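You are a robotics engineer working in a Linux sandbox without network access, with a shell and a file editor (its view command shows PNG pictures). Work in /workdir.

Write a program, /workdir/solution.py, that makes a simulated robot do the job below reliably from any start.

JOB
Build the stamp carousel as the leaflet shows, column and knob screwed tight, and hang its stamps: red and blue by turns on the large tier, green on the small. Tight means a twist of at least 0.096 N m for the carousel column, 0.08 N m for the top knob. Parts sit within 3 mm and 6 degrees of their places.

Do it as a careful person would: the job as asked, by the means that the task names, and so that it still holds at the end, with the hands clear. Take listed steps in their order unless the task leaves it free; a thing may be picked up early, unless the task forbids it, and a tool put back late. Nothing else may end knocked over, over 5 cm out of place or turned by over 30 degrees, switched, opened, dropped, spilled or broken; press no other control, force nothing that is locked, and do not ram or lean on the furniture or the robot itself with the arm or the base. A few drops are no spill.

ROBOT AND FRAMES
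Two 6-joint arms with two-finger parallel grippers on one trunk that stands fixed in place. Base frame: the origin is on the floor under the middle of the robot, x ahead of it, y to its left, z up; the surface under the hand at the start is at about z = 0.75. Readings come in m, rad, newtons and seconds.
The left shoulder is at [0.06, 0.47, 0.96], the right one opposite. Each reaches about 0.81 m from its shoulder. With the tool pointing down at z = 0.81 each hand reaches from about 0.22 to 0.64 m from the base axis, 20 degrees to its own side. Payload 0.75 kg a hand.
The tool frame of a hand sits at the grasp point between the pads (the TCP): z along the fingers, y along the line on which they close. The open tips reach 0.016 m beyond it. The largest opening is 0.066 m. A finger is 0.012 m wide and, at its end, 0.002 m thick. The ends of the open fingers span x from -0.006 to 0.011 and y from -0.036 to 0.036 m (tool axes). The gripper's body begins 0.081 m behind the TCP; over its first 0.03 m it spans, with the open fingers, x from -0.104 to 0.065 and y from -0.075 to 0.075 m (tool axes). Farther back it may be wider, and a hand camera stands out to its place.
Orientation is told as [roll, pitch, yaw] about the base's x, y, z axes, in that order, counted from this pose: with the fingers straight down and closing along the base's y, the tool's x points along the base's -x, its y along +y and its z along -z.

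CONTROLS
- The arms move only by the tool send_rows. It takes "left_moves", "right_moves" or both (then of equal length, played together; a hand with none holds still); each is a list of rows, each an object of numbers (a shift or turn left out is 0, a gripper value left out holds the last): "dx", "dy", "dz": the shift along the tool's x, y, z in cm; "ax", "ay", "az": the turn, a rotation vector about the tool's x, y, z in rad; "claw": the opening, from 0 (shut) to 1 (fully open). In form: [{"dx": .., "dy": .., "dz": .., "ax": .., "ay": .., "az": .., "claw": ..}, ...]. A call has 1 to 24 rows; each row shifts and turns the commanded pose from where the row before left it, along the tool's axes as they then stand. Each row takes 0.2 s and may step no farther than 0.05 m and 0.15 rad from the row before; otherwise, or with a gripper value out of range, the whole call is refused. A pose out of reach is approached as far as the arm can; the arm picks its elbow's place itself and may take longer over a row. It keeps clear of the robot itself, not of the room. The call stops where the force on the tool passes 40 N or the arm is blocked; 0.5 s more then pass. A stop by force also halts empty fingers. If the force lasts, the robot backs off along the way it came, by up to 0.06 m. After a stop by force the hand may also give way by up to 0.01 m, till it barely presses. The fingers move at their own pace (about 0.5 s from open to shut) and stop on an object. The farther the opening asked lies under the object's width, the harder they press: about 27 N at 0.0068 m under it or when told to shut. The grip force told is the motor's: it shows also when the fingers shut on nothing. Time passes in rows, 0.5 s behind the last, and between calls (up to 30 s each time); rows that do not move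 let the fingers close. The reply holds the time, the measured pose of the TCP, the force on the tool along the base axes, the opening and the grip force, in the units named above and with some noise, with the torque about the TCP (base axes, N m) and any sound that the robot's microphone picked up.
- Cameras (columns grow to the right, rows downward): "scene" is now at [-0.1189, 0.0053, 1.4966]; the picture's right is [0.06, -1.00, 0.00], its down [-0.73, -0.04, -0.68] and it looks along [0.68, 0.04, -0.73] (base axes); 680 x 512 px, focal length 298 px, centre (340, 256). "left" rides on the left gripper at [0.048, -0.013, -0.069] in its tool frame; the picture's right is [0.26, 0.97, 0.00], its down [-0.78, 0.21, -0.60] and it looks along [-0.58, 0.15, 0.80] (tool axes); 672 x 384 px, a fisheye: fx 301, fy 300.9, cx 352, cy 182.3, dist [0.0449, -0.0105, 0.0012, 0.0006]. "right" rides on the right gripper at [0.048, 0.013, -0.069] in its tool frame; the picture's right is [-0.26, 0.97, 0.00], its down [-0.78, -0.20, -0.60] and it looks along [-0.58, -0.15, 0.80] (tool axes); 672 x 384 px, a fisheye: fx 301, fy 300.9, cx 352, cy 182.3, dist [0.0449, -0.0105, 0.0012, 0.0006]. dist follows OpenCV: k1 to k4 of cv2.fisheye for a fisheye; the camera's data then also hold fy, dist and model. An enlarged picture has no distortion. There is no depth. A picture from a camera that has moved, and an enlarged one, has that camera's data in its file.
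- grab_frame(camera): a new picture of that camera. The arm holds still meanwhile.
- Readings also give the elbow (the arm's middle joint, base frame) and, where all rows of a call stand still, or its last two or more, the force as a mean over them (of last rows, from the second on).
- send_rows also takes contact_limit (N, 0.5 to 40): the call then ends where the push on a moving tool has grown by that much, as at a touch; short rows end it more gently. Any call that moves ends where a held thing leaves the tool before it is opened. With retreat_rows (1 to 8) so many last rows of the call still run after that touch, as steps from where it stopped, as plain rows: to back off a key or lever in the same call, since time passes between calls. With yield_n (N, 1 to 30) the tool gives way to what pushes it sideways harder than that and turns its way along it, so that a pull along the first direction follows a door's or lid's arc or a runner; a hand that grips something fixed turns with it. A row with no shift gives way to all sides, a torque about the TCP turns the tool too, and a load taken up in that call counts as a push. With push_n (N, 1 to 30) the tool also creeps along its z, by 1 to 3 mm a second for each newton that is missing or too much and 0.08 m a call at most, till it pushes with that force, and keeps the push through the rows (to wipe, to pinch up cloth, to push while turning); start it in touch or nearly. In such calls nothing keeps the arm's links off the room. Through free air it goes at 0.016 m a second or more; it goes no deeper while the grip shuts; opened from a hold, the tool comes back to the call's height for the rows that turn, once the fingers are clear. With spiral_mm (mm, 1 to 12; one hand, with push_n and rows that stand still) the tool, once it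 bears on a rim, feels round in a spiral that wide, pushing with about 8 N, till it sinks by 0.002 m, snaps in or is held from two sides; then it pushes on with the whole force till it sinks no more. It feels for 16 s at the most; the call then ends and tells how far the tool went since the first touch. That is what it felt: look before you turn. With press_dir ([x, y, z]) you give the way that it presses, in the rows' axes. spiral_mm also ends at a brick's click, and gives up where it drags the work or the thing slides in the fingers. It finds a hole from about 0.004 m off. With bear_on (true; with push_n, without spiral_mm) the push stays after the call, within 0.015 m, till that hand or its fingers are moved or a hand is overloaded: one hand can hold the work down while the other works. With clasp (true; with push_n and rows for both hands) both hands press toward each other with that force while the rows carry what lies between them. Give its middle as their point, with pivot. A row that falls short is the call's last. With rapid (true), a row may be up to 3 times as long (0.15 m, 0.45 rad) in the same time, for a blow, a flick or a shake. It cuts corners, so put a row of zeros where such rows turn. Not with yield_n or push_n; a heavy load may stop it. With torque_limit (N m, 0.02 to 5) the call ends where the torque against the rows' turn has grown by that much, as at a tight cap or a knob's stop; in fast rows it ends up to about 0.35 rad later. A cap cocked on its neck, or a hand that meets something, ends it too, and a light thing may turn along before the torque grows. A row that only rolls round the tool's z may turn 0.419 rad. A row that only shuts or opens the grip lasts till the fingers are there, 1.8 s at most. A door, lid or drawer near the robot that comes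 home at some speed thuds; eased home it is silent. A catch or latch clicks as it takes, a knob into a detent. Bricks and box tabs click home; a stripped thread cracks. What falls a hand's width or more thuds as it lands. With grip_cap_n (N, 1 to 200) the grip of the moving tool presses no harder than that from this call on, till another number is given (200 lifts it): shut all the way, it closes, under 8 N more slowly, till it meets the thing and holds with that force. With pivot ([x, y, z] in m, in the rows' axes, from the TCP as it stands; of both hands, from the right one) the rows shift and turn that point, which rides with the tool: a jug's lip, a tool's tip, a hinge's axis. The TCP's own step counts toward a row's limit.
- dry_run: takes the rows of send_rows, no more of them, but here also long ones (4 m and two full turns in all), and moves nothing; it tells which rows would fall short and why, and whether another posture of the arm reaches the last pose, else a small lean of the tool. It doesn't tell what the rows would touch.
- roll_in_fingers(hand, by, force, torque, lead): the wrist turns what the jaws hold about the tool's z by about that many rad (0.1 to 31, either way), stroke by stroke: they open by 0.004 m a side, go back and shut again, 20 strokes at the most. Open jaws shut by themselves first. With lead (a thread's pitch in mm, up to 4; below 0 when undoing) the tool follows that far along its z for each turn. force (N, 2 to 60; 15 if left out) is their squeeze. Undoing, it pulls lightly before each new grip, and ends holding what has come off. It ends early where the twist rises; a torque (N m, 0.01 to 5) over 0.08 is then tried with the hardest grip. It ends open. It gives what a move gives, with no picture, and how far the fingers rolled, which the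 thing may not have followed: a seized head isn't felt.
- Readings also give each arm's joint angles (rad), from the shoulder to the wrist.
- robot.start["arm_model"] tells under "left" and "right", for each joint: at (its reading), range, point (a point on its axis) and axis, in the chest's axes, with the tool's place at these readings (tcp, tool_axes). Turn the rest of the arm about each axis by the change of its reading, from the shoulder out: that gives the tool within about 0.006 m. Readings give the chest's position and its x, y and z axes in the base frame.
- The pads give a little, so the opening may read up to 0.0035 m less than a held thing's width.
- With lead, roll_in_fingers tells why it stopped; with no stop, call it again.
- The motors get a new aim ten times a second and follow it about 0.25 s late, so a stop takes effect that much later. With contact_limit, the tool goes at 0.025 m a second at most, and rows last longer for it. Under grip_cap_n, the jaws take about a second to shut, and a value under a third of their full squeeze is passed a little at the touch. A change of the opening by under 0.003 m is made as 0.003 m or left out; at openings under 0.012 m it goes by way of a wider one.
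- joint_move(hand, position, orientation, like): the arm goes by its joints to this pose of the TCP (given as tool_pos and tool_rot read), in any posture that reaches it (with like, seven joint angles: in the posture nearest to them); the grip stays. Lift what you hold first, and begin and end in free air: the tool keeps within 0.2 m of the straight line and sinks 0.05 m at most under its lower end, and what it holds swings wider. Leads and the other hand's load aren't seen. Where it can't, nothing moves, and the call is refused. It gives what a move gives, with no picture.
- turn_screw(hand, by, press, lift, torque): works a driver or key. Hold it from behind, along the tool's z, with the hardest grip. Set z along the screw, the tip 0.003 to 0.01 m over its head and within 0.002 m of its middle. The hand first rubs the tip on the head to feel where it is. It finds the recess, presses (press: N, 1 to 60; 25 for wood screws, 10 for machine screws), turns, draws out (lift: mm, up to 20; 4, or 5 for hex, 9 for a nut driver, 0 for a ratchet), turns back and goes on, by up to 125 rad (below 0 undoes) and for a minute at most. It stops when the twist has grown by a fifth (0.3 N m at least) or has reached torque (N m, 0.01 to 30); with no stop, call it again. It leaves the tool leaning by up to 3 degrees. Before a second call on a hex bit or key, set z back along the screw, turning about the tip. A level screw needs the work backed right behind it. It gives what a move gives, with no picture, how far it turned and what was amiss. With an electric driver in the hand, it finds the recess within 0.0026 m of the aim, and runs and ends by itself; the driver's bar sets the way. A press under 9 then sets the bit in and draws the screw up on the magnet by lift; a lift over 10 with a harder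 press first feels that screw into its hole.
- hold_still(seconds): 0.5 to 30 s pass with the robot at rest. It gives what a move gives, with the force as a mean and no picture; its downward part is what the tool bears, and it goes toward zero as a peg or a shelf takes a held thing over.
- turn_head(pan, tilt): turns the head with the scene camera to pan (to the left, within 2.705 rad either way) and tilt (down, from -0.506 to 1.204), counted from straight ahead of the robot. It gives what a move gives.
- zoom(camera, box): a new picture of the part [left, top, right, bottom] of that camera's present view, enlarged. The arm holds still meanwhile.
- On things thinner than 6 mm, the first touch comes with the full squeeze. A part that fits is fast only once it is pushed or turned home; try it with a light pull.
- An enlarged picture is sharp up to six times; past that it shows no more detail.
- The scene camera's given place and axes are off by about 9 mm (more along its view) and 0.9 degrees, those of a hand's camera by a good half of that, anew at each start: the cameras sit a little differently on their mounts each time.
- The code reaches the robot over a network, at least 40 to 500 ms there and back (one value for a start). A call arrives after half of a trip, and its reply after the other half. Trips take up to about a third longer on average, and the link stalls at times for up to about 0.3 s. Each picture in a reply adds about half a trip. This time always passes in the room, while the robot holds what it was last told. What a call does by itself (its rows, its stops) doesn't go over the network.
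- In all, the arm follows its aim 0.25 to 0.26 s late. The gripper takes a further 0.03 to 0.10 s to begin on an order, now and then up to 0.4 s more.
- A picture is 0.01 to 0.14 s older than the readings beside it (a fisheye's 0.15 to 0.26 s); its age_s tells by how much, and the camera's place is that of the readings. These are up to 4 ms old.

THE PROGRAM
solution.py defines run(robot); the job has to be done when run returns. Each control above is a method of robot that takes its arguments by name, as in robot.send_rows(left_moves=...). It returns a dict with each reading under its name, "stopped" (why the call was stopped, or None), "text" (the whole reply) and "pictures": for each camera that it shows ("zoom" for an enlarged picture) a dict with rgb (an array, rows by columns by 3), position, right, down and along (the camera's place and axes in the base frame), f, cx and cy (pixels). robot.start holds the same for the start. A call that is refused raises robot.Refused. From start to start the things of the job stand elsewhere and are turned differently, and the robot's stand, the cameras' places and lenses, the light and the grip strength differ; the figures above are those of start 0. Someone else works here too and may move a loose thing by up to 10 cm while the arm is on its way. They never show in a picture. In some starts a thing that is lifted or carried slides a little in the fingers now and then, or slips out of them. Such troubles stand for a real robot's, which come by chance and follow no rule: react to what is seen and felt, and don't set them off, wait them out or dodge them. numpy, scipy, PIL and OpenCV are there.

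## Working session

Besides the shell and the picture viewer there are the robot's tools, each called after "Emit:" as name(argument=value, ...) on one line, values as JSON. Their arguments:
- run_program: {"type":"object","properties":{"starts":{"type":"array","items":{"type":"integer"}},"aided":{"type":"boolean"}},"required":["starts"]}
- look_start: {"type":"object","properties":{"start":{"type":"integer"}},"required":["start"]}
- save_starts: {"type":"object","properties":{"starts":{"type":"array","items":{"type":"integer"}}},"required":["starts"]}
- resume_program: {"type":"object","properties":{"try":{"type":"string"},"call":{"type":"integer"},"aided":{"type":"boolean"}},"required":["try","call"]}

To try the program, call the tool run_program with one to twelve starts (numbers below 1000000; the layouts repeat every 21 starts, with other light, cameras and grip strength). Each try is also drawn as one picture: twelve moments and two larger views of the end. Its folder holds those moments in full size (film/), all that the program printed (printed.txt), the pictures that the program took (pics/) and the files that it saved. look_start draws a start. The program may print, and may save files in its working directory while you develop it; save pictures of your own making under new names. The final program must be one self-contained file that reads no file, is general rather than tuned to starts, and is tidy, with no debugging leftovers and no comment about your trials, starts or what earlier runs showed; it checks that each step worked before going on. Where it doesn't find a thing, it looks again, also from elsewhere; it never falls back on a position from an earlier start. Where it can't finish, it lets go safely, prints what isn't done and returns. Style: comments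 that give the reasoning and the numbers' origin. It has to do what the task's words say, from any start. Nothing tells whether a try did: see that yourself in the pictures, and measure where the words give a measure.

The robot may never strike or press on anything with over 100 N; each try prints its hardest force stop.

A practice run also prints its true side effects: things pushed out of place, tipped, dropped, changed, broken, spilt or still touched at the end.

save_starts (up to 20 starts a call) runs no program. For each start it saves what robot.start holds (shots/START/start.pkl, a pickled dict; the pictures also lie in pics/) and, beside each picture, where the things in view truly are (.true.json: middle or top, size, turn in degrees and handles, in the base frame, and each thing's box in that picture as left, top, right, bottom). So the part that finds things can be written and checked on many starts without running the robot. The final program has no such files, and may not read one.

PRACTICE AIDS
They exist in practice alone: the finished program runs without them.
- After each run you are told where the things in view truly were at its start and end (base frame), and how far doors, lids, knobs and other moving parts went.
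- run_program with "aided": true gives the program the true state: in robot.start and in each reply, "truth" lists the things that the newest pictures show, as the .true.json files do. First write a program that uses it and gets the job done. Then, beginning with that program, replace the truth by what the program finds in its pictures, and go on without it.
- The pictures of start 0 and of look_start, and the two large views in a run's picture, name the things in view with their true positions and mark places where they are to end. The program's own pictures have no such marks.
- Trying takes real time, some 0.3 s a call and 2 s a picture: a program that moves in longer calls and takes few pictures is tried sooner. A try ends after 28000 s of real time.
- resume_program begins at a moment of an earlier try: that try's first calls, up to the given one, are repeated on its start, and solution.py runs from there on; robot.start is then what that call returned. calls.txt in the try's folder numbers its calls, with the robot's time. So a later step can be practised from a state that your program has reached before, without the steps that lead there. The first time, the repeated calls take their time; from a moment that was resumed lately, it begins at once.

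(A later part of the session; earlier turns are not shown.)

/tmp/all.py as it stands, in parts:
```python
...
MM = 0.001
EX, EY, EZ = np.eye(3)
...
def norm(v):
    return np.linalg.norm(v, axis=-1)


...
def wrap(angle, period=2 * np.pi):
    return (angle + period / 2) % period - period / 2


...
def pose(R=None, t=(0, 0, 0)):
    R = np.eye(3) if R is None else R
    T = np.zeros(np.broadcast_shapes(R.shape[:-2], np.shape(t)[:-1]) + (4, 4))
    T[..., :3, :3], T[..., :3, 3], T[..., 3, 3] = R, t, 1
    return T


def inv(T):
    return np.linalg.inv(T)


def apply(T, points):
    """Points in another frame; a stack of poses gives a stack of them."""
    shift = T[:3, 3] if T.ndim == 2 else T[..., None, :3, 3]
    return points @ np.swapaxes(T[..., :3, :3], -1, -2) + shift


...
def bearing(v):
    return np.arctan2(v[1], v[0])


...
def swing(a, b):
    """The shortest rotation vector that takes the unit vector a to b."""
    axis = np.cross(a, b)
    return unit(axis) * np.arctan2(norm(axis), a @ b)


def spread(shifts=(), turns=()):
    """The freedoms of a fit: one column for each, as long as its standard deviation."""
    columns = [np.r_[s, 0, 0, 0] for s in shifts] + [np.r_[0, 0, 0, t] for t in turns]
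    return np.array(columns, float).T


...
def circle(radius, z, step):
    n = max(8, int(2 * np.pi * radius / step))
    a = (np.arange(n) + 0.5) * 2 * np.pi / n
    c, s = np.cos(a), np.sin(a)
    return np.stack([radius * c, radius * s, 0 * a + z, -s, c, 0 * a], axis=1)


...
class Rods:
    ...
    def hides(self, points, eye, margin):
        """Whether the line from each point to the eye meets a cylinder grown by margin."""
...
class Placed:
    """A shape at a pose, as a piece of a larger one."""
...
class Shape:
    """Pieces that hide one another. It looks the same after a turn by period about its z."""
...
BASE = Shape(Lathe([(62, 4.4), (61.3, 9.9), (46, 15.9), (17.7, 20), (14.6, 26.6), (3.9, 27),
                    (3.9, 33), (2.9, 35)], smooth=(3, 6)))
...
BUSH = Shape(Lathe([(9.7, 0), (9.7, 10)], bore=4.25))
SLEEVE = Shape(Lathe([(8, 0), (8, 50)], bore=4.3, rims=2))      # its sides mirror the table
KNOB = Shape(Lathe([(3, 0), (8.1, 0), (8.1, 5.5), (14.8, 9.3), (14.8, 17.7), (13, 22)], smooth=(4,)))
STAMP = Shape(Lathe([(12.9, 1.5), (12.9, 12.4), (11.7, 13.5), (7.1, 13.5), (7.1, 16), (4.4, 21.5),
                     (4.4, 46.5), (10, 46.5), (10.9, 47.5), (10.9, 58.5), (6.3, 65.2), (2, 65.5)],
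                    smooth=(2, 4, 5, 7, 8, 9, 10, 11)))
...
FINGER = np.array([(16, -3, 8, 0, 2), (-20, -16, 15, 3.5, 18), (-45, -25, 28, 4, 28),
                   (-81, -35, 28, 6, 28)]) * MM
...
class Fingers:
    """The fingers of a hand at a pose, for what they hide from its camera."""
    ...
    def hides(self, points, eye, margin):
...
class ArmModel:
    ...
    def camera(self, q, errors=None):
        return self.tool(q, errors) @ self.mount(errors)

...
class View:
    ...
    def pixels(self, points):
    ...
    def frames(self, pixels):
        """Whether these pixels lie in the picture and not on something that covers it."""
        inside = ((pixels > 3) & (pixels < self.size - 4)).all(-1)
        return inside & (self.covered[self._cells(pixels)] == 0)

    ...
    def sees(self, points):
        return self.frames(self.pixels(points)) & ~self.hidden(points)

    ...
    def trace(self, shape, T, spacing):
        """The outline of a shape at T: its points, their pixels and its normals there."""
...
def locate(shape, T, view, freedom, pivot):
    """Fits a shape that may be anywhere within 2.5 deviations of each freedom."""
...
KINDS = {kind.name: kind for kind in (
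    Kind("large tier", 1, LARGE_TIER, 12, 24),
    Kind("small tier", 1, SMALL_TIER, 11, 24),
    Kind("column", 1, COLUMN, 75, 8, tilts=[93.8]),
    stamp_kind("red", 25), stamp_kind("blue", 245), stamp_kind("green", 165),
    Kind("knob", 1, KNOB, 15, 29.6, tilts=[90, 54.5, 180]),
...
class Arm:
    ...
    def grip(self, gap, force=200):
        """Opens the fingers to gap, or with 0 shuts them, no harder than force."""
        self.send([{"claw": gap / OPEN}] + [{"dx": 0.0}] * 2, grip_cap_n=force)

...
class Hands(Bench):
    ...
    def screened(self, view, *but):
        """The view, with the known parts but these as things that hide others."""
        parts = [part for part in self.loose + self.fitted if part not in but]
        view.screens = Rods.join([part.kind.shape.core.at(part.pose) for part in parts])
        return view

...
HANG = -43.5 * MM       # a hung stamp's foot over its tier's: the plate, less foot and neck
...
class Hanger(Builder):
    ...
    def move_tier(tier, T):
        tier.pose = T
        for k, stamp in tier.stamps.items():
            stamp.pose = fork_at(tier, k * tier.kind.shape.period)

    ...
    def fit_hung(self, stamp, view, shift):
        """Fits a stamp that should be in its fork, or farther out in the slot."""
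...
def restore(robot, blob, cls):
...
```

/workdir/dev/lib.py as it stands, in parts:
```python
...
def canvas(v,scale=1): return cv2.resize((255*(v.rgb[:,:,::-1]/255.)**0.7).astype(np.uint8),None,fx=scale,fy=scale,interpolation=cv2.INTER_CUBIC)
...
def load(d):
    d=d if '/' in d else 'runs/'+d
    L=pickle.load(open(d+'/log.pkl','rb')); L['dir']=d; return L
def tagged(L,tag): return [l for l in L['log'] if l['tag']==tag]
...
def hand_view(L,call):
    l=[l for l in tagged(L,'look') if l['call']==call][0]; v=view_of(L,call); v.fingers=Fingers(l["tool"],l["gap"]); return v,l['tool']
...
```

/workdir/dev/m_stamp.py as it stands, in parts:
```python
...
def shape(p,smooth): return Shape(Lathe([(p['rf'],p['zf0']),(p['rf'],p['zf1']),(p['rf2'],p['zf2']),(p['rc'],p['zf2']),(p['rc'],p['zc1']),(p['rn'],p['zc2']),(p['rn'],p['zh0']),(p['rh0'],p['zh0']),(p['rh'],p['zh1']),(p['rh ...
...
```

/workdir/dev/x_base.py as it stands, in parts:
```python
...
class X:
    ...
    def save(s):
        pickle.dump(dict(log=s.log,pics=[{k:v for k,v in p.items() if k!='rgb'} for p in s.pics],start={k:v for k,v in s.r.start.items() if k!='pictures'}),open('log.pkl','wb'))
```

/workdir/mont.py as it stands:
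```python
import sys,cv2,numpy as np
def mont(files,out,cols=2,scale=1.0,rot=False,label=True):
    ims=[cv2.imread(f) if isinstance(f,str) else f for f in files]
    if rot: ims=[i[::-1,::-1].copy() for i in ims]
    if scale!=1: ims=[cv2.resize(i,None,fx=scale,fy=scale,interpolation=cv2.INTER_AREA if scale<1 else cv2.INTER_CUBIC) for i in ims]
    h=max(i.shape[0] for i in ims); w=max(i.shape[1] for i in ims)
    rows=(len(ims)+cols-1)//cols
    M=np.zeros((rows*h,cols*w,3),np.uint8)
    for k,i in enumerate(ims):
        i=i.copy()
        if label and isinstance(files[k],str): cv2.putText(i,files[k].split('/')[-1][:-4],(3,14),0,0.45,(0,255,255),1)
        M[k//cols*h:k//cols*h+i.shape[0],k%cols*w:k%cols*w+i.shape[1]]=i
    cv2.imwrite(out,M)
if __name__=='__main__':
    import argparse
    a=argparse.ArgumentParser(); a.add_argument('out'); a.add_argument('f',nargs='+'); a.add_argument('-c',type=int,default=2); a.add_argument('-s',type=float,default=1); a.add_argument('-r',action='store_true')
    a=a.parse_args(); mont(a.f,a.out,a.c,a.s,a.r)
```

```bash
cd /workdir && cat > dev/b_out.py <<'E'
"""variants of the tier fit in the views before and after each hang, against the true offsets"""
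import io,contextlib
with contextlib.redirect_stdout(io.StringIO()): exec(open('/workdir/dev/t023.py').read())
TR=D
exec(open('/workdir/dev/lib.py').read())
def truth(s,L):
    c,P,_,_=TR[s]; P=np.array(P)*1e3; c=np.array(c)*1e3; R=np.r_[[70]*8,[44]*4]
    for _ in range(5):
        d=P-c; r=np.linalg.norm(d,axis=1); e=r-R; w=1/(1+e**2); c=c+np.linalg.lstsq(d/r[:,None]*w[:,None],e*w,rcond=None)[0]
    ang=np.arctan2(d[:,1],d[:,0]); st=tagged(L,'state')[-1]['state']; Rb=inv(st['base'])[:3,:3]; out={}
    for lv in (2,4):
        for k,x in st['stack'][lv]['stamps'].items():
            a=bearing(Rb@x['pose'][:3,0]); out[lv,k]=e[min([i for i in range(12) if (i>=8)==(lv==4)],key=lambda i:abs(wrap(ang[i]-a)))]
    return out
def cases(s):
    L=load(f'023_start{s}'); E=truth(s,L); S=tagged(L,'state'); outs=[l for l in L['log'] if l['tag']=='say' and l['text'].startswith('out ')]
    for l in outs:
        c=l['call']; nxt=[x for x in S if x['call']>=c][0]; prev=[x for x in S if x['call']<c][-1]
        if nxt['call']!=c: continue
        class R: pass
        b=restore(R(),copy.deepcopy(dict(start=L['start'],state=nxt['state'])),Job)
        lv,k=[(lv,k) for lv in (2,4) for k in b.stack[lv].stamps if k not in prev['state']['stack'][lv]['stamps']][0]
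        tier=b.stack[lv]; r=[x for x in L['log'] if x['tag']=='resting' and x['name']==tier.kind.name and x['call']<=c]
        h=[x for x in L['log'] if x['tag']=='held' and x['call']<c][-1]
        v0=[x for x in r if x['call']==h['call']][-1]
        yield L,b,lv,k,E[lv,k],float(l['text'][4:]),r[-1],v0,h
def fit_tier(b,tier,view,skip,rounds,others=True,sd=(1.5,.55)):
    inward=inv(tier.pose); st=[x for x in tier.stamps.values() if x is not skip and others]
    pieces=[Placed(STAMP,inward@x.pose) for x in st]; used=[tier,*st]
    if rounds:
        rr=[p for p in b.stack if p.kind.shape in (BUSH,SLEEVE,KNOB)]; used+=rr
        pieces+=[Placed(p.kind.shape,inward@p.pose) for p in rr]
        if rounds>1: pieces.append(Placed(BASE,inward@b.stand))
    sh=Shape(tier.kind.shape,*pieces)
    return sh,locate(sh,tier.pose,b.screened(view,*used),spread([sd[0]*MM*EX,sd[0]*MM*EY,sd[1]*MM*EZ],[.2/2.5*EZ]),tier.pose[:3,3])
if sys.argv[0].endswith('b_out.py'):
  rows=[]
  for s in map(int,sys.argv[2:]):
    for L,b,lv,k,e,old,r1,r0,h in cases(s):
        tier=b.stack[lv]; stamp=tier.stamps[k]; row=[s,r1['call'],lv,k,e,old]
        v,_=hand_view(L,r1['call'])
        for rounds in (0,1,2):
            b.move_tier(tier,r1['was']); _,f=fit_tier(b,tier,v,stamp,rounds)
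            b.move_tier(tier,pose(f.pose[:3,:3],tier.pose[:3,3])); sh=(f.pose-tier.pose)[:3,3]
            g=b.fit_hung(stamp,v,sh); row.append((apply(g.pose,-HANG*EZ)-apply(stamp.pose,-HANG*EZ)-sh)@stamp.pose[:3,0]*1e3)
        v,tool=hand_view(L,r0['call']); x=stamp.pose[:3,0].copy(); del tier.stamps[k]; stamp.pose=tool@h['now']; b.loose.append(stamp)
        for rounds in (1,2):
            b.move_tier(tier,r0['was']); _,f=fit_tier(b,tier,v,stamp,rounds); row.append((r0['now']-f.pose)[:3,3]@x*1e3)
        row.append((r0['now']-r0['was'])[:3,3]@x*1e3); rows.append(row)
  np.save(sys.argv[1],np.array(rows))
E
(timeout 570 python3 dev/b_out.py /tmp/o1.npy 21 23 26 28 29 31 > /tmp/o1.txt 2>&1 &); time timeout 570 python3 dev/b_out.py /tmp/o2.npy 34 37 40 45 51 54; sleep 15; cat /tmp/o1.txt; python3 - <<'E'
import numpy as np
np.set_printoptions(precision=1,suppress=True,linewidth=200)
R=np.vstack([np.load('/tmp/o1.npy'),np.load('/tmp/o2.npy')]); e=R[:,4]
for i,n in zip(range(5,12),['old','no self','+rounds','+base','place err rounds','place err base','place shift']): print(n,'corr %.2f mean %.2f sd of diff %.2f max %.1f'%(np.corrcoef(e,R[:,i])[0,1],(R[:,i]-e).mean(),(R[:,i]-e).std(),np.abs(R[:,i]-e).max()))
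print(R[(e>1.1)|(np.abs(R[:,6:11]).max(1)>1.6)])
E
```

```text
old corr 0.44 mean -0.05 sd of diff 0.63 max 2.3
no self corr 0.54 mean -0.09 sd of diff 0.70 max 2.7
+rounds corr 0.56 mean 0.00 sd of diff 0.69 max 2.6
+base corr 0.44 mean -0.21 sd of diff 0.81 max 3.6
place err rounds corr 0.16 mean 0.07 sd of diff 0.73 max 2.1
place err base corr 0.05 mean -0.08 sd of diff 0.84 max 3.5
place shift corr 0.25 mean -0.51 sd of diff 1.07 max 3.9
[[ 21.  907.    4.    0.   -1.1   0.2   0.6   0.7   2.5  -0.3  -0.   -1.3]
 [ 21.  973.    4.    3.   -0.2  -1.   -1.5  -1.9  -2.3   0.5   0.5   0. ]
 [ 23.  671.    2.    1.    1.8   0.1   0.5   0.4   0.3   0.   -0.    0.9]
 [ 26.  868.    4.    0.   -0.2   0.    0.4   0.3   0.2  -1.   -1.8  -3.8]
 [ 29.  699.    2.    0.    0.3   0.1   2.4   3.    2.3   0.2   0.3  -0.2]
 [ 29.  820.    4.    3.    2.4   0.5   3.1   2.8   3.    0.4   0.2   0.5]
 [ 29.  869.    4.    0.   -1.1  -0.3  -2.5  -1.9  -0.5  -0.2  -0.5  -0.7]
 [ 34.  744.    2.    2.    2.5   1.7   2.6   2.9   2.6   0.9   0.8   1.6]
 [ 37.  573.    2.    5.    1.6   0.2   1.8   2.    1.3  -0.3   0.2  -0.1]
 [ 37.  716.    2.    6.    2.   -0.3   0.9   1.3   0.8  -0.2   0.6  -0.4]
 [ 37.  740.    2.    4.    2.    0.9   1.1   1.3   0.8  -0.1   0.   -0.1]
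 [ 37.  793.    4.    0.   -1.2   0.3   1.5   0.6   1.8   0.1   2.3   2.7]
 [ 45.  802.    4.    1.    1.2   0.2   0.4   0.6   0.6   0.    0.4  -0.3]
 [ 45.  846.    4.    2.    0.5   0.2  -0.5  -1.1  -1.5   0.6  -1.9  -0.7]
 [ 51.  690.    2.    0.    1.2  -0.   -0.    0.4   0.1  -0.1  -0.4  -0.5]
 [ 51.  801.    2.    5.   -0.5  -1.   -1.6  -1.6  -1.7   0.    0.2  -0.4]
 [ 51.  864.    4.    3.    1.9   0.8   1.5   1.6   1.5  -0.1  -0.4  -0.2]
 [ 54.  805.    2.    2.    1.1   0.1   0.4   0.4   0.2   0.    0.1  -0.4]
 [ 54.  833.    2.    4.    1.2   0.5   1.2   1.1   0.6  -0.2   0.2   0.7]]
real	5m36.115s
user	5m3.437s
sys	0m26.337s
```

```bash
cd /workdir && cat > dev/q5.py <<'E'
exec(open('/workdir/dev/lib.py').read())
np.set_printoptions(precision=1,suppress=True,linewidth=200)
R=np.vstack([np.load('/tmp/o1.npy'),np.load('/tmp/o2.npy')]); rows=[]; Ls={}
for r in R:
    s,c=int(r[0]),int(r[1]); L=Ls.setdefault(s,None) or load(f'023_start{s}'); Ls[s]=L
    m=[l for l in L['log'] if l['tag']=='say' and l['text'].startswith('in fork') and l['call']<c][-1]
    miss=np.array(m['text'].split('[')[1].rstrip(']').split(),float)
    st=[l for l in L['log'] if l['tag']=='resting' and 'stamp' in l['name'] and l['call']==c][-1]; x=st['was'][:3,0]
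    h=[l for l in L['log'] if l['tag']=='held' and l['call']<c][-2:]; arm=[l for l in tagged(L,'look') if l['call']==c][0]['arm']
    g=KINDS['red stamp'].grip*EZ
    rows.append([s,c,r[4],r[7],-miss@x,miss[2],*(apply(h[1]['now'],g)*1e3),np.degrees(norm(swing(h[0]['now'][:3,2],h[1]['now'][:3,2]))),h[1]['score']*10,np.degrees(np.arctan2(-h[1]['now'][0,2],-h[1]['now'][2,2])),arm=='left'])
A=np.array(rows); print('corr short vs out',np.corrcoef(A[:,3],A[:,4])[0,1],'mean short',A[:,4].mean(),'sd',A[:,4].std(), 'out mean',A[:,3].mean(),A[:,3].std())
print('s c truth out short missz grip(3) swing score lean left'); print(A[(A[:,3]>1.2)|(A[:,2]>1.5)|(A[:,4]>1.8)]); print(np.median(A,0)); print(np.percentile(A[:,2],[1,5,25,50,75,95,99]))
E
python3 dev/q5.py
```

```text
corr short vs out 0.3590509787059686 mean short 0.5734167027842334 sd 0.681362904336465 out mean -0.0006337359471935823 0.7691941609437597
s c truth out short missz grip(3) swing score lean left
[[ 21.  907.   -1.1   0.7   1.9   0.4   1.8   0.3  11.9   0.1   8.3  20.5   1. ]
 [ 23.  654.   -0.7  -0.2   1.8   0.5   2.9   0.5   7.6   0.2   8.7  29.5   1. ]
 [ 23.  671.    1.8   0.4   0.5  -0.6   2.6   0.5  10.1   0.1   9.   30.4   1. ]
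 [ 29.  699.    0.3   3.    1.8  -0.4   1.   -0.2  11.6   0.1   8.8  30.2   0. ]
 [ 29.  820.    2.4   2.8   0.6   0.7  -0.4  -0.2  11.6   0.2   8.6  30.9   0. ]
 [ 34.  744.    2.5   2.9   2.    0.3   1.5  -0.3  10.2   0.3   8.9  20.4   0. ]
 [ 34.  760.   -1.3  -0.5   1.9   0.8   3.3  -0.4  10.8   0.1   8.8  20.4   0. ]
 [ 37.  573.    1.6   2.    1.7   0.3   0.3  -0.3  10.4   0.1   9.   30.2   0. ]
 [ 37.  716.    2.    1.3   1.1   0.9   2.5  -0.3  10.9   0.3   8.4  30.5   0. ]
 [ 37.  740.    2.    1.3   0.2  -0.5   0.6  -0.3   9.    0.5   8.4  30.4   0. ]
 [ 51.  764.   -0.2  -0.    2.3  -2.8   1.3  -0.4  11.1   0.1   8.3  20.6   0. ]
 [ 51.  864.    1.9   1.6   2.5   1.1   1.6  -0.4  11.6   0.1   8.4  20.1   0. ]
 [ 54.  687.   -0.5   1.2   2.    0.    1.   -0.2  10.6   0.1   8.6  20.    0. ]
 [ 54.  755.    0.4   0.4   2.   -0.4   0.6  -0.2  11.4   0.2   8.7  20.2   0. ]]
[ 32.5 747.5  -0.1  -0.1   0.5   0.    1.4  -0.2  10.8   0.2   8.6  29.7   0. ]
[-1.3 -1.1 -0.4 -0.1  0.3  1.2  2.3]
```

```bash
cd /workdir && python3 dev/r.py 023_start21 634 660 | cut -c1-190 | grep -v "^c6[5-9].*resting [rbg]" | head -40; cp /tmp/a.png /tmp/a21.png; echo; python3 dev/r.py 023_start51 266 312 | cut -c1-190; cp /tmp/a.png /tmp/a51.png
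```

```text
c635 t1289 resting red stamp 0.87 0.68 grip [ -21.  -198.3   55.4] d [-0.3  1.9 -0.1] rot [0. 0. 0.]
c638 t1295 gripped red stamp gap 20.3 miss [-1.2 -0.4 -1.5]
c640 t1296 held red stamp 0.85 0.90 grip [ 1.8 -0.2 12.8] d [-0.5 -0.2  0.5] rot [ 0.2  0.5 -0.1]
c642 t1301 held red stamp 0.90 0.90 grip [ 2.  -0.  12.8] d [0.1 0.1 0.1] rot [-0.  -0.1  0. ]
c642 t1301 resting large tier 0.35 0.43 grip [ 0.8 10.4 81.9] d [ 2.3  2.8 -0.1] rot [-0.  -0.  -6.9]
c642 t1301 TROUBLE Trouble("the large tier isn't to be seen")['step', 'hang', 'insert', 'sight_tier']
c644 t1307 held red stamp 0.87 0.90 grip [ 1.9 -0.1 12.9] d [-0.  -0.1  0. ] rot [-0.   0.1  0. ]
c655 t1322 board 0.86 at [-0.1  0.1 -0.4]
c656 t1322 stack 0.78 0.69 [-1.7  6.6 -0.2]
c656 t1322 resting large tier 0.86 0.89 grip [-1.5  6.3 81.9] d [ 0.1 -1.2 -0.1] rot [ -0.   -0.  -17.6]
c656 t1322 resting small tier 0.83 0.91 grip [ -1.5   6.3 150. ] d [ 0.1 -1.2 -0. ] rot [ -0.   -0.  -16.7]
c656 t1322 resting large tier 0.86 0.89 grip [-1.5  6.3 81.9] d [ 0.1 -1.2 -0.1] rot [0. 0. 0.]
c656 t1322 resting large tier 0.86 0.89 grip [-1.5  6.3 81.9] d [ 0.1 -1.2 -0.1] rot [0. 0. 0.]
c656 t1322 resting small tier 0.84 0.91 grip [ -1.4   6.4 149.9] d [ 0.2 -1.2 -0.1] rot [-0. -0. -0.]
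c656 t1322 STATE stock656
c656 t1322 plan red stamp right 1.3 lean 36
c656 t1322 fork 7 aside -0.07 cost 0.67

c266 t630 resting sleeve 0.78 1.00 grip [150.5 385.4  24.1] d [ 0.3 -0.2  0.1] rot [0. 0. 0.]
c271 t639 gripped sleeve gap 14.1 miss [-0.2 -0.5 -0.7]
c273 t641 held sleeve 0.39 0.18 grip [ 3.1  0.1 11.4] d [ 1.3  0.1 -0.2] rot [-0.1 -2.6  0. ]
c273 t641 TROUBLE Trouble("the sleeve isn't to be seen in the fingers")['step', 'build', 'thread', 'pick', 'find_held']
c275 t645 held sleeve 0.84 0.19 grip [ 2.2  0.2 13.7] d [0.3 0.2 2. ] rot [-0.  -1.6  0. ]
c284 t658 board 0.88 at [-0.   0.1 -0. ]
c285 t658 stack 0.80 0.66 [-8.3  1.8 -0.1]
c285 t658 resting large tier 0.84 0.95 grip [-8.7  2.  82. ] d [-0.9  1.2 -0. ] rot [ 0.   0.  -0.2]
c285 t658 STATE stock285
c285 t658 plan sleeve left 1.4 lean -10
c287 t665 resting sleeve 0.63 1.00 grip [ 45.2 312.2  35.9] d [ 0.2  2.2 -0.1] rot [0. 0. 0.]
c290 t672 gripped sleeve gap 14.1 miss [-0.9  0.1 -0.3]
c292 t674 held sleeve 0.00 0.00 grip [ 2.3 -0.  11.5] d [-0. -0. -0.] rot [0. 0. 0.]
c292 t674 TROUBLE Trouble("the sleeve isn't to be seen in the fingers")['step', 'build', 'thread', 'pick', 'find_held']
c294 t675 held sleeve 0.00 0.00 grip [ 2.3  0.  11.5] d [ 0.  0. -0.] rot [-0. -0. -0.]
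c301 t684 board 0.88 at [-0.   0.1 -0. ]
c301 t684 gone knob [ 85. 210.  11.] 0.47
c301 t684 found knob [ 87. 214.  11.] 0.85 
c301 t684 found sleeve [ 33. 278.   8.] 0.77 lying
c302 t684 stack 0.80 0.66 [-8.3  1.8 -0.1]
c302 t684 resting large tier 0.83 0.95 grip [-8.7  2.  82. ] d [-0.9  1.2 -0. ] rot [ 0.  0. -0.]
c302 t684 STATE stock302
c302 t684 plan sleeve left 2.6 lean 42
c304 t706 resting sleeve 0.64 1.00 grip [ 37.7 288.4   7.9] d [ 1.5  0.1 -0. ] rot [0.  0.  0.9]
c306 t710 gripped sleeve gap 14.1 miss [ 0.8 -0.2 -0.3]
c308 t712 held sleeve 0.94 0.28 grip [ 1.1  0.  11.2] d [ 0.4  0.  -0.4] rot [-0.1 -3.2  0.1]
c311 t721 held sleeve 0.85 0.28 grip [ 1.5  0.2 11.7] d [0.4 0.2 0.5] rot [-0. -1.  0.]
c311 t721 stack 0.00 0.00 [-7.8  0.8  0. ]
```

View /tmp/a21.png

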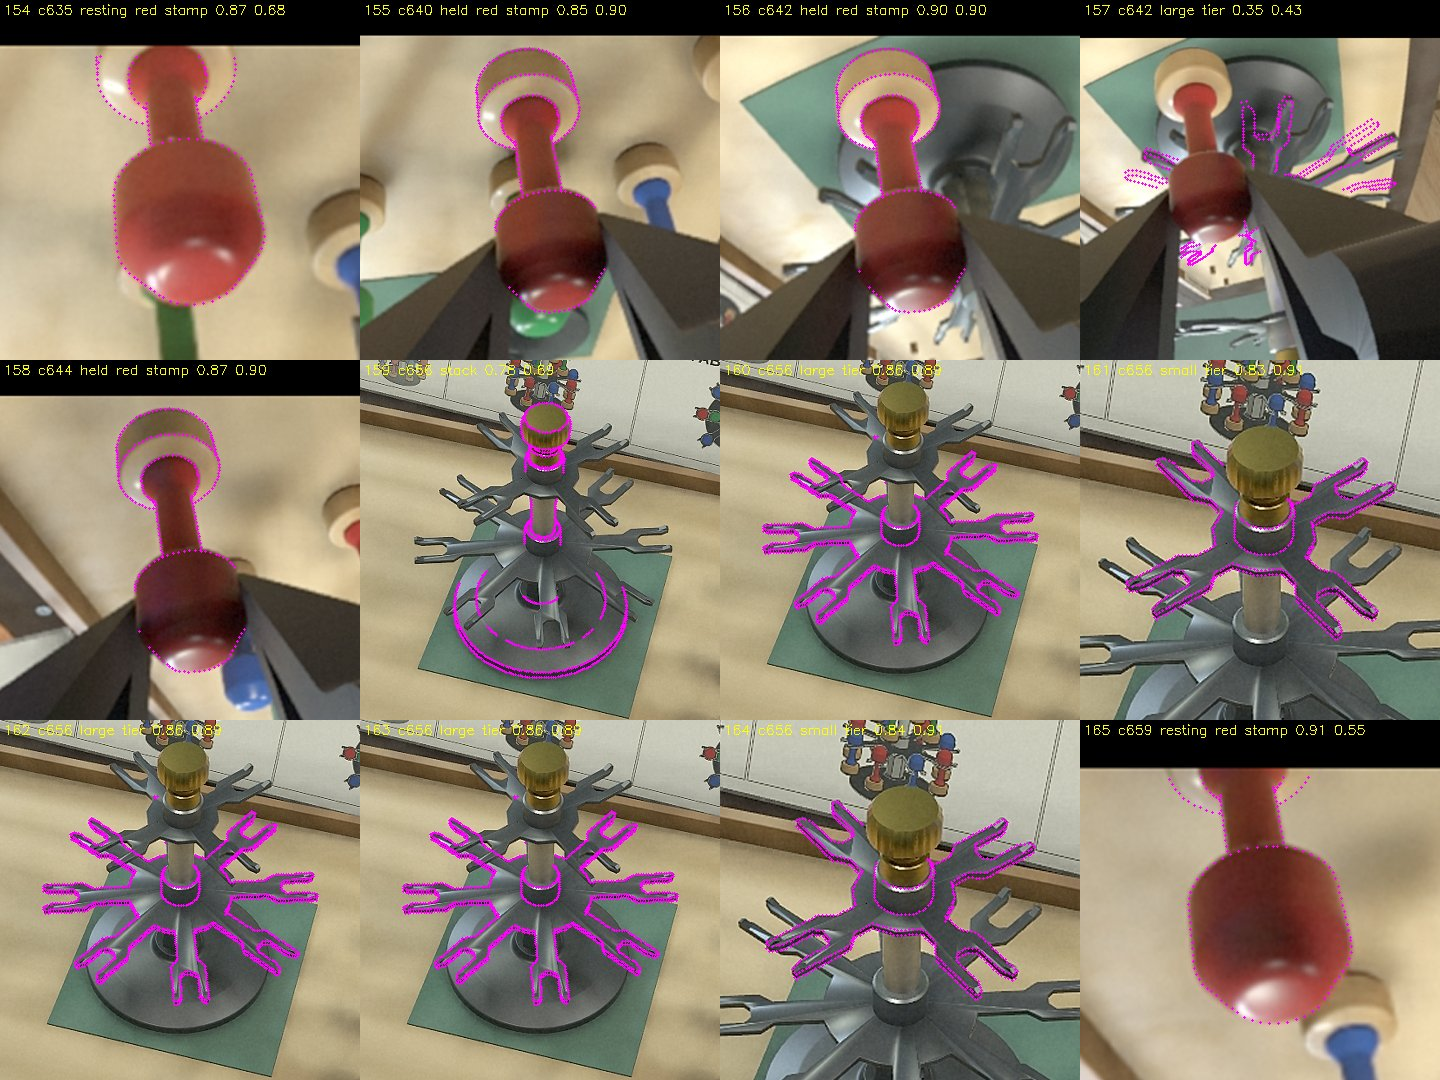

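View /tmp/a51.png

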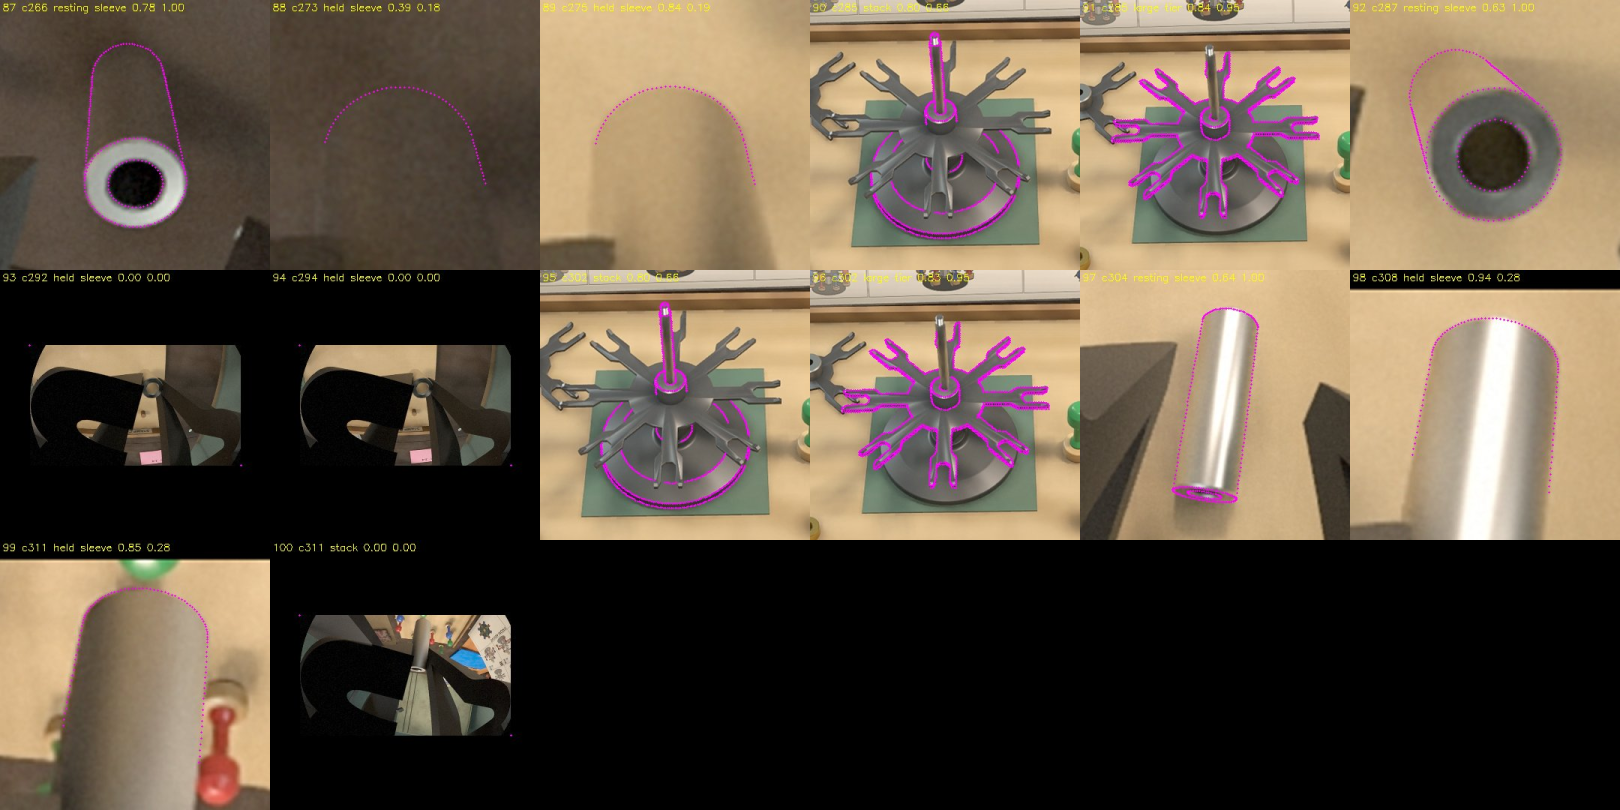

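```bash
cd /workdir && cat > dev/q6.py <<'E'
exec(open('/workdir/dev/lib.py').read())
L=load('023_start51'); ims=[]
for c in (273,275,292):
    v,tool=hand_view(L,c); h=[l for l in tagged(L,'held') if l['call']==c][0]; T=tool@h['was']
    P,uv,_=v.trace(SLEEVE,T,1); z=apply(inv(T),P)[:,2]
    print(c,len(P),'top',(z>.0495).sum(),'frames',v.frames(uv).mean(),'fingers hide',v.fingers.hides(P,v.eye,.0004).mean(),'eye in tool',apply(inv(tool),v.eye)*1e3,'top in tool',apply(h['was'],.05*EZ)*1e3, 'gap',v.fingers.gap)
    im=canvas(v,3); ok=v.sees(P)
    for p,o in zip((uv+.5)*3-.5,ok): cv2.circle(im,(int(p[0]),int(p[1])),1,(255,0,255) if o else (0,255,255),-1)
    m=(uv.mean(0)*3).astype(int); ims.append(im[max(m[1]-250,0):max(m[1]-250,0)+500,m[0]-250:m[0]+250])
cv2.imwrite('/tmp/a.png',np.hstack(ims))
E
python3 dev/q6.py
```

```text
273 974 top 507 frames 1.0 fingers hide 0.8182751540041068 eye in tool [ 32.63 -16.57 -63.56] top in tool [-0.63 -0.   -2.1 ] gap 0.0141
275 974 top 507 frames 1.0 fingers hide 0.8182751540041068 eye in tool [ 32.63 -16.57 -63.56] top in tool [-0.63 -0.   -2.1 ] gap 0.0141
292 947 top 502 frames 1.0 fingers hide 1.0 eye in tool [ 32.63 -16.57 -63.56] top in tool [ 4.68  0.   -2.34] gap 0.0141
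```

View /tmp/a.png

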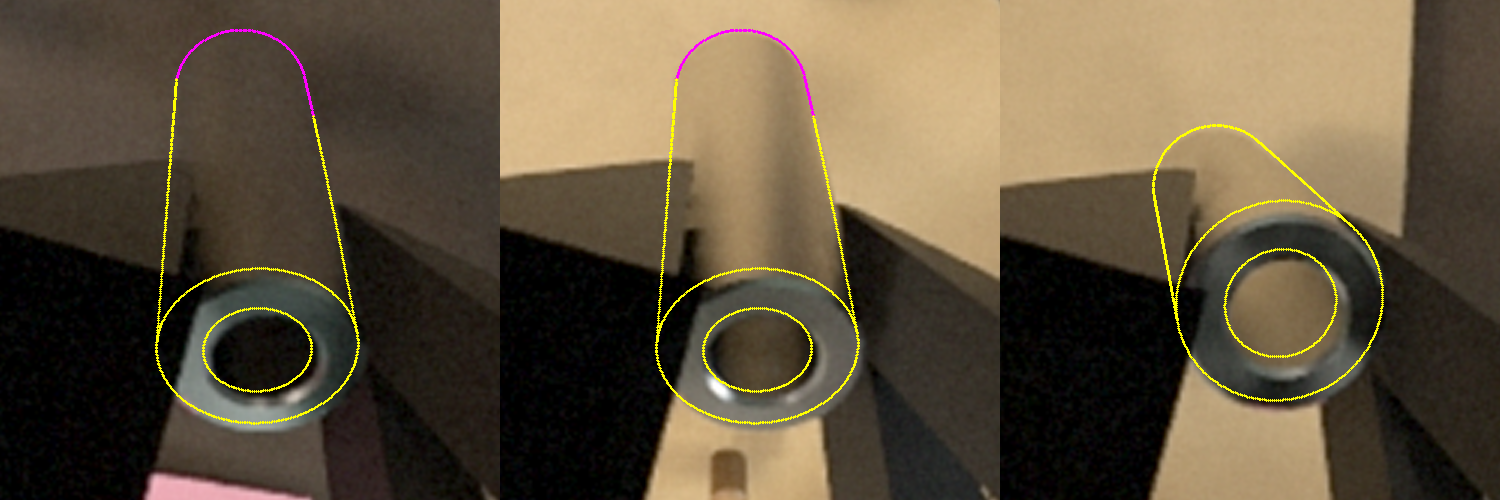

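```bash
cd /workdir && cat > dev/q7.py <<'E'
exec(open('/workdir/dev/lib.py').read())
rows=[]
for s in (21,23,26,28,29,31,34,37,40,45,51,54):
    L=load(f'023_start{s}')
    for side in ('left','right'):
        hs=[l for l in tagged(L,'look') if l['arm']==side and l['call']>100 and l['gap']<.024]
        if hs: l=hs[len(hs)//3]; rows.append((apply(inv(l['tool']),l['camera'][:3,3])*1e3,s,side,l['call']))
rows.sort(key=lambda r:r[0][0]); print([(r[1],r[2][0],r[0].round().tolist()) for r in rows])
def rays(v):
    from scipy.interpolate import griddata
    a=np.radians(np.arange(-80,80,.25)); A,B=np.meshgrid(a,a[80:-80]); r=np.hypot(A,B)+1e-9
    D=np.stack([np.sin(r)*A/r,np.sin(r)*B/r,np.cos(r)],-1).reshape(-1,3); return v.eye+.3*D@v.camera[:3,:3].T
ims=[]; OLD=FINGER.copy()
for e,s,side,c in [rows[0],rows[1],rows[len(rows)//2],rows[-1]]:
    L=load(f'023_start{s}'); v,tool=hand_view(L,c); P=rays(v); uv=v.pixels(P); ok=v.frames(uv); P,uv=P[ok],uv[ok]
    im=cv2.resize((255*(v.rgb[:,:,::-1]/255.)**0.5).astype(np.uint8),None,fx=1.2,fy=1.2)
    for col,x45,x81 in (((0,255,255),28,28),((255,0,255),float(sys.argv[1]),float(sys.argv[2]))):
        FINGER[2,2],FINGER[3,2]=x45*MM,x81*MM; F=Fingers(tool,v.fingers.gap)
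        h=np.concatenate([F.hides(p,v.eye,.0004) for p in np.array_split(P,20)])
        m=np.zeros(im.shape[:2],np.uint8); q=(uv[h]*1.2).astype(int); m[q[:,1],q[:,0]]=1; m=cv2.morphologyEx(m,cv2.MORPH_CLOSE,np.ones((5,5)))
        cv2.drawContours(im,cv2.findContours(m,cv2.RETR_LIST,cv2.CHAIN_APPROX_NONE)[0],-1,col,1)
    cv2.putText(im,f'{s} {side} {e.round()}',(5,15),0,.5,(0,255,0)); ims.append(im)
cv2.imwrite('/tmp/a.png',np.vstack([np.hstack(ims[:2]),np.hstack(ims[2:])]))
E
python3 dev/q7.py 19.5 26
```

```text
[(51, 'l', [33.0, -17.0, -64.0]), (23, 'r', [38.0, 13.0, -69.0]), (40, 'r', [40.0, 8.0, -66.0]), (51, 'r', [40.0, 13.0, -64.0]), (28, 'l', [40.0, -13.0, -56.0]), (31, 'l', [41.0, -14.0, -68.0]), (34, 'l', [41.0, -13.0, -72.0]), (29, 'r', [42.0, 12.0, -74.0]), (21, 'l', [45.0, -14.0, -71.0]), (37, 'r', [45.0, 17.0, -67.0]), (26, 'l', [46.0, -12.0, -68.0]), (28, 'r', [46.0, 16.0, -65.0]), (21, 'r', [47.0, 10.0, -72.0]), (54, 'l', [47.0, -13.0, -75.0]), (34, 'r', [47.0, 10.0, -76.0]), (26, 'r', [48.0, 18.0, -72.0]), (40, 'l', [48.0, -8.0, -65.0]), (37, 'l', [49.0, -10.0, -61.0]), (23, 'l', [49.0, -11.0, -69.0]), (29, 'l', [49.0, -13.0, -64.0]), (54, 'r', [51.0, 8.0, -64.0]), (31, 'r', [51.0, 12.0, -70.0]), (45, 'l', [53.0, -11.0, -74.0]), (45, 'r', [55.0, 15.0, -70.0])]
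```

View /tmp/a.png

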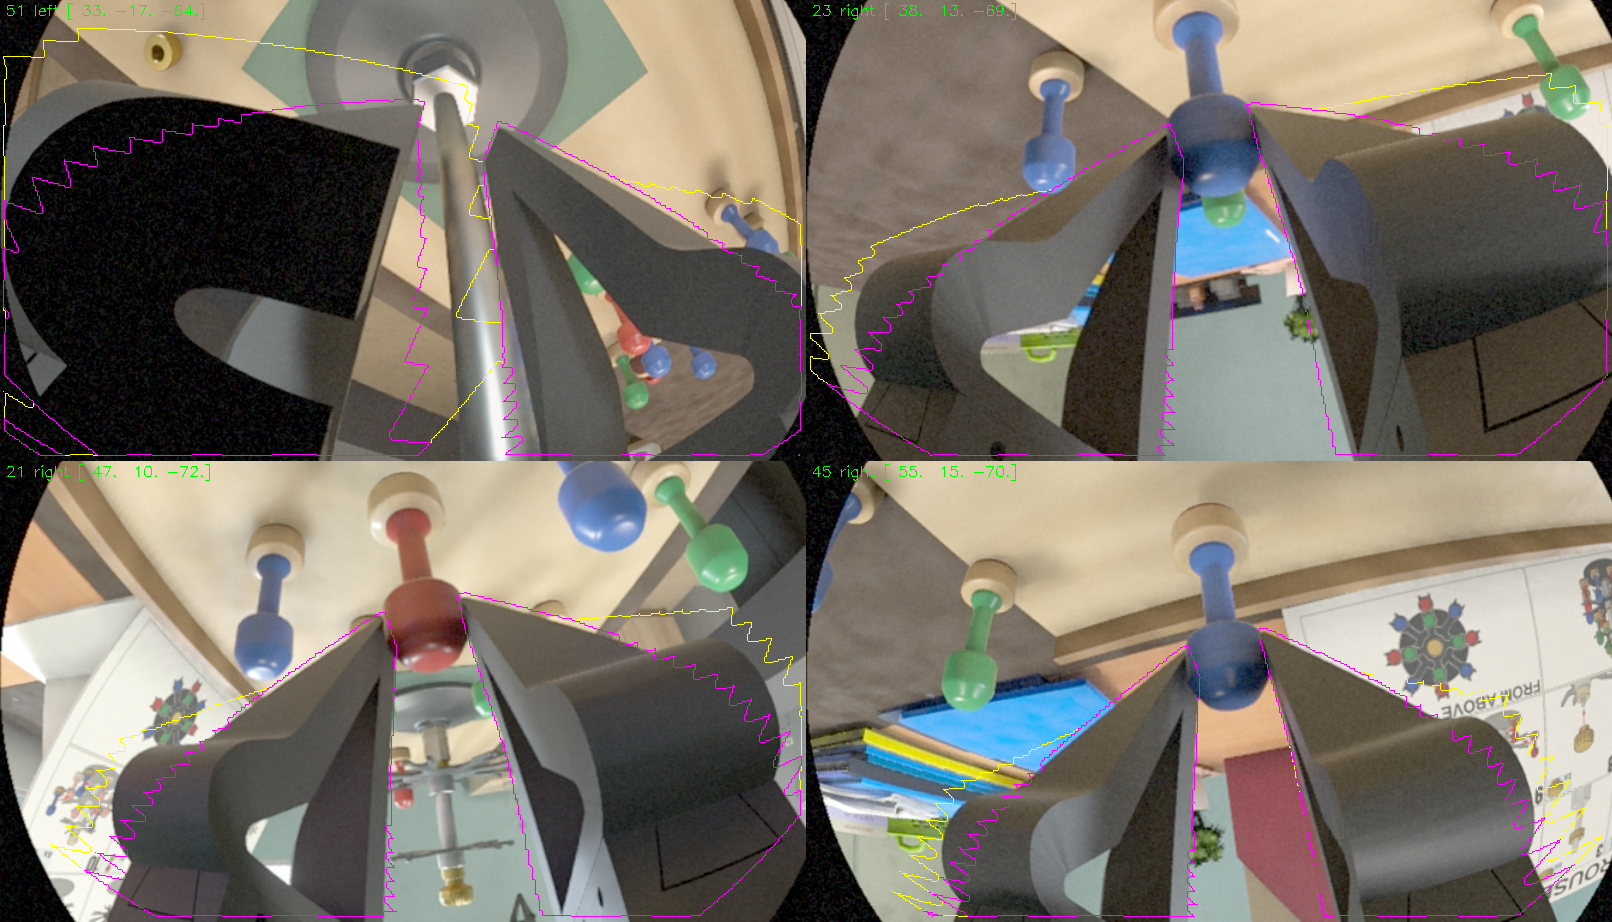

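```bash
cd /workdir && sed -i 's/for col,x45,x81 in .*/for col,tab in (((0,255,255),OLD),((255,0,255),np.array(eval(sys.argv[1]))*MM)):/; s/FINGER\[2,2\],FINGER\[3,2\]=x45\*MM,x81\*MM; F=/FINGER=tab; F=/' dev/q7.py && python3 dev/q7.py "[(16,-3,8,0,2),(-20,-16,15,3.5,18),(-45,-25,25,8,28),(-81,-35,28,13,28)]" >/dev/null
```

```text
(no output)
```

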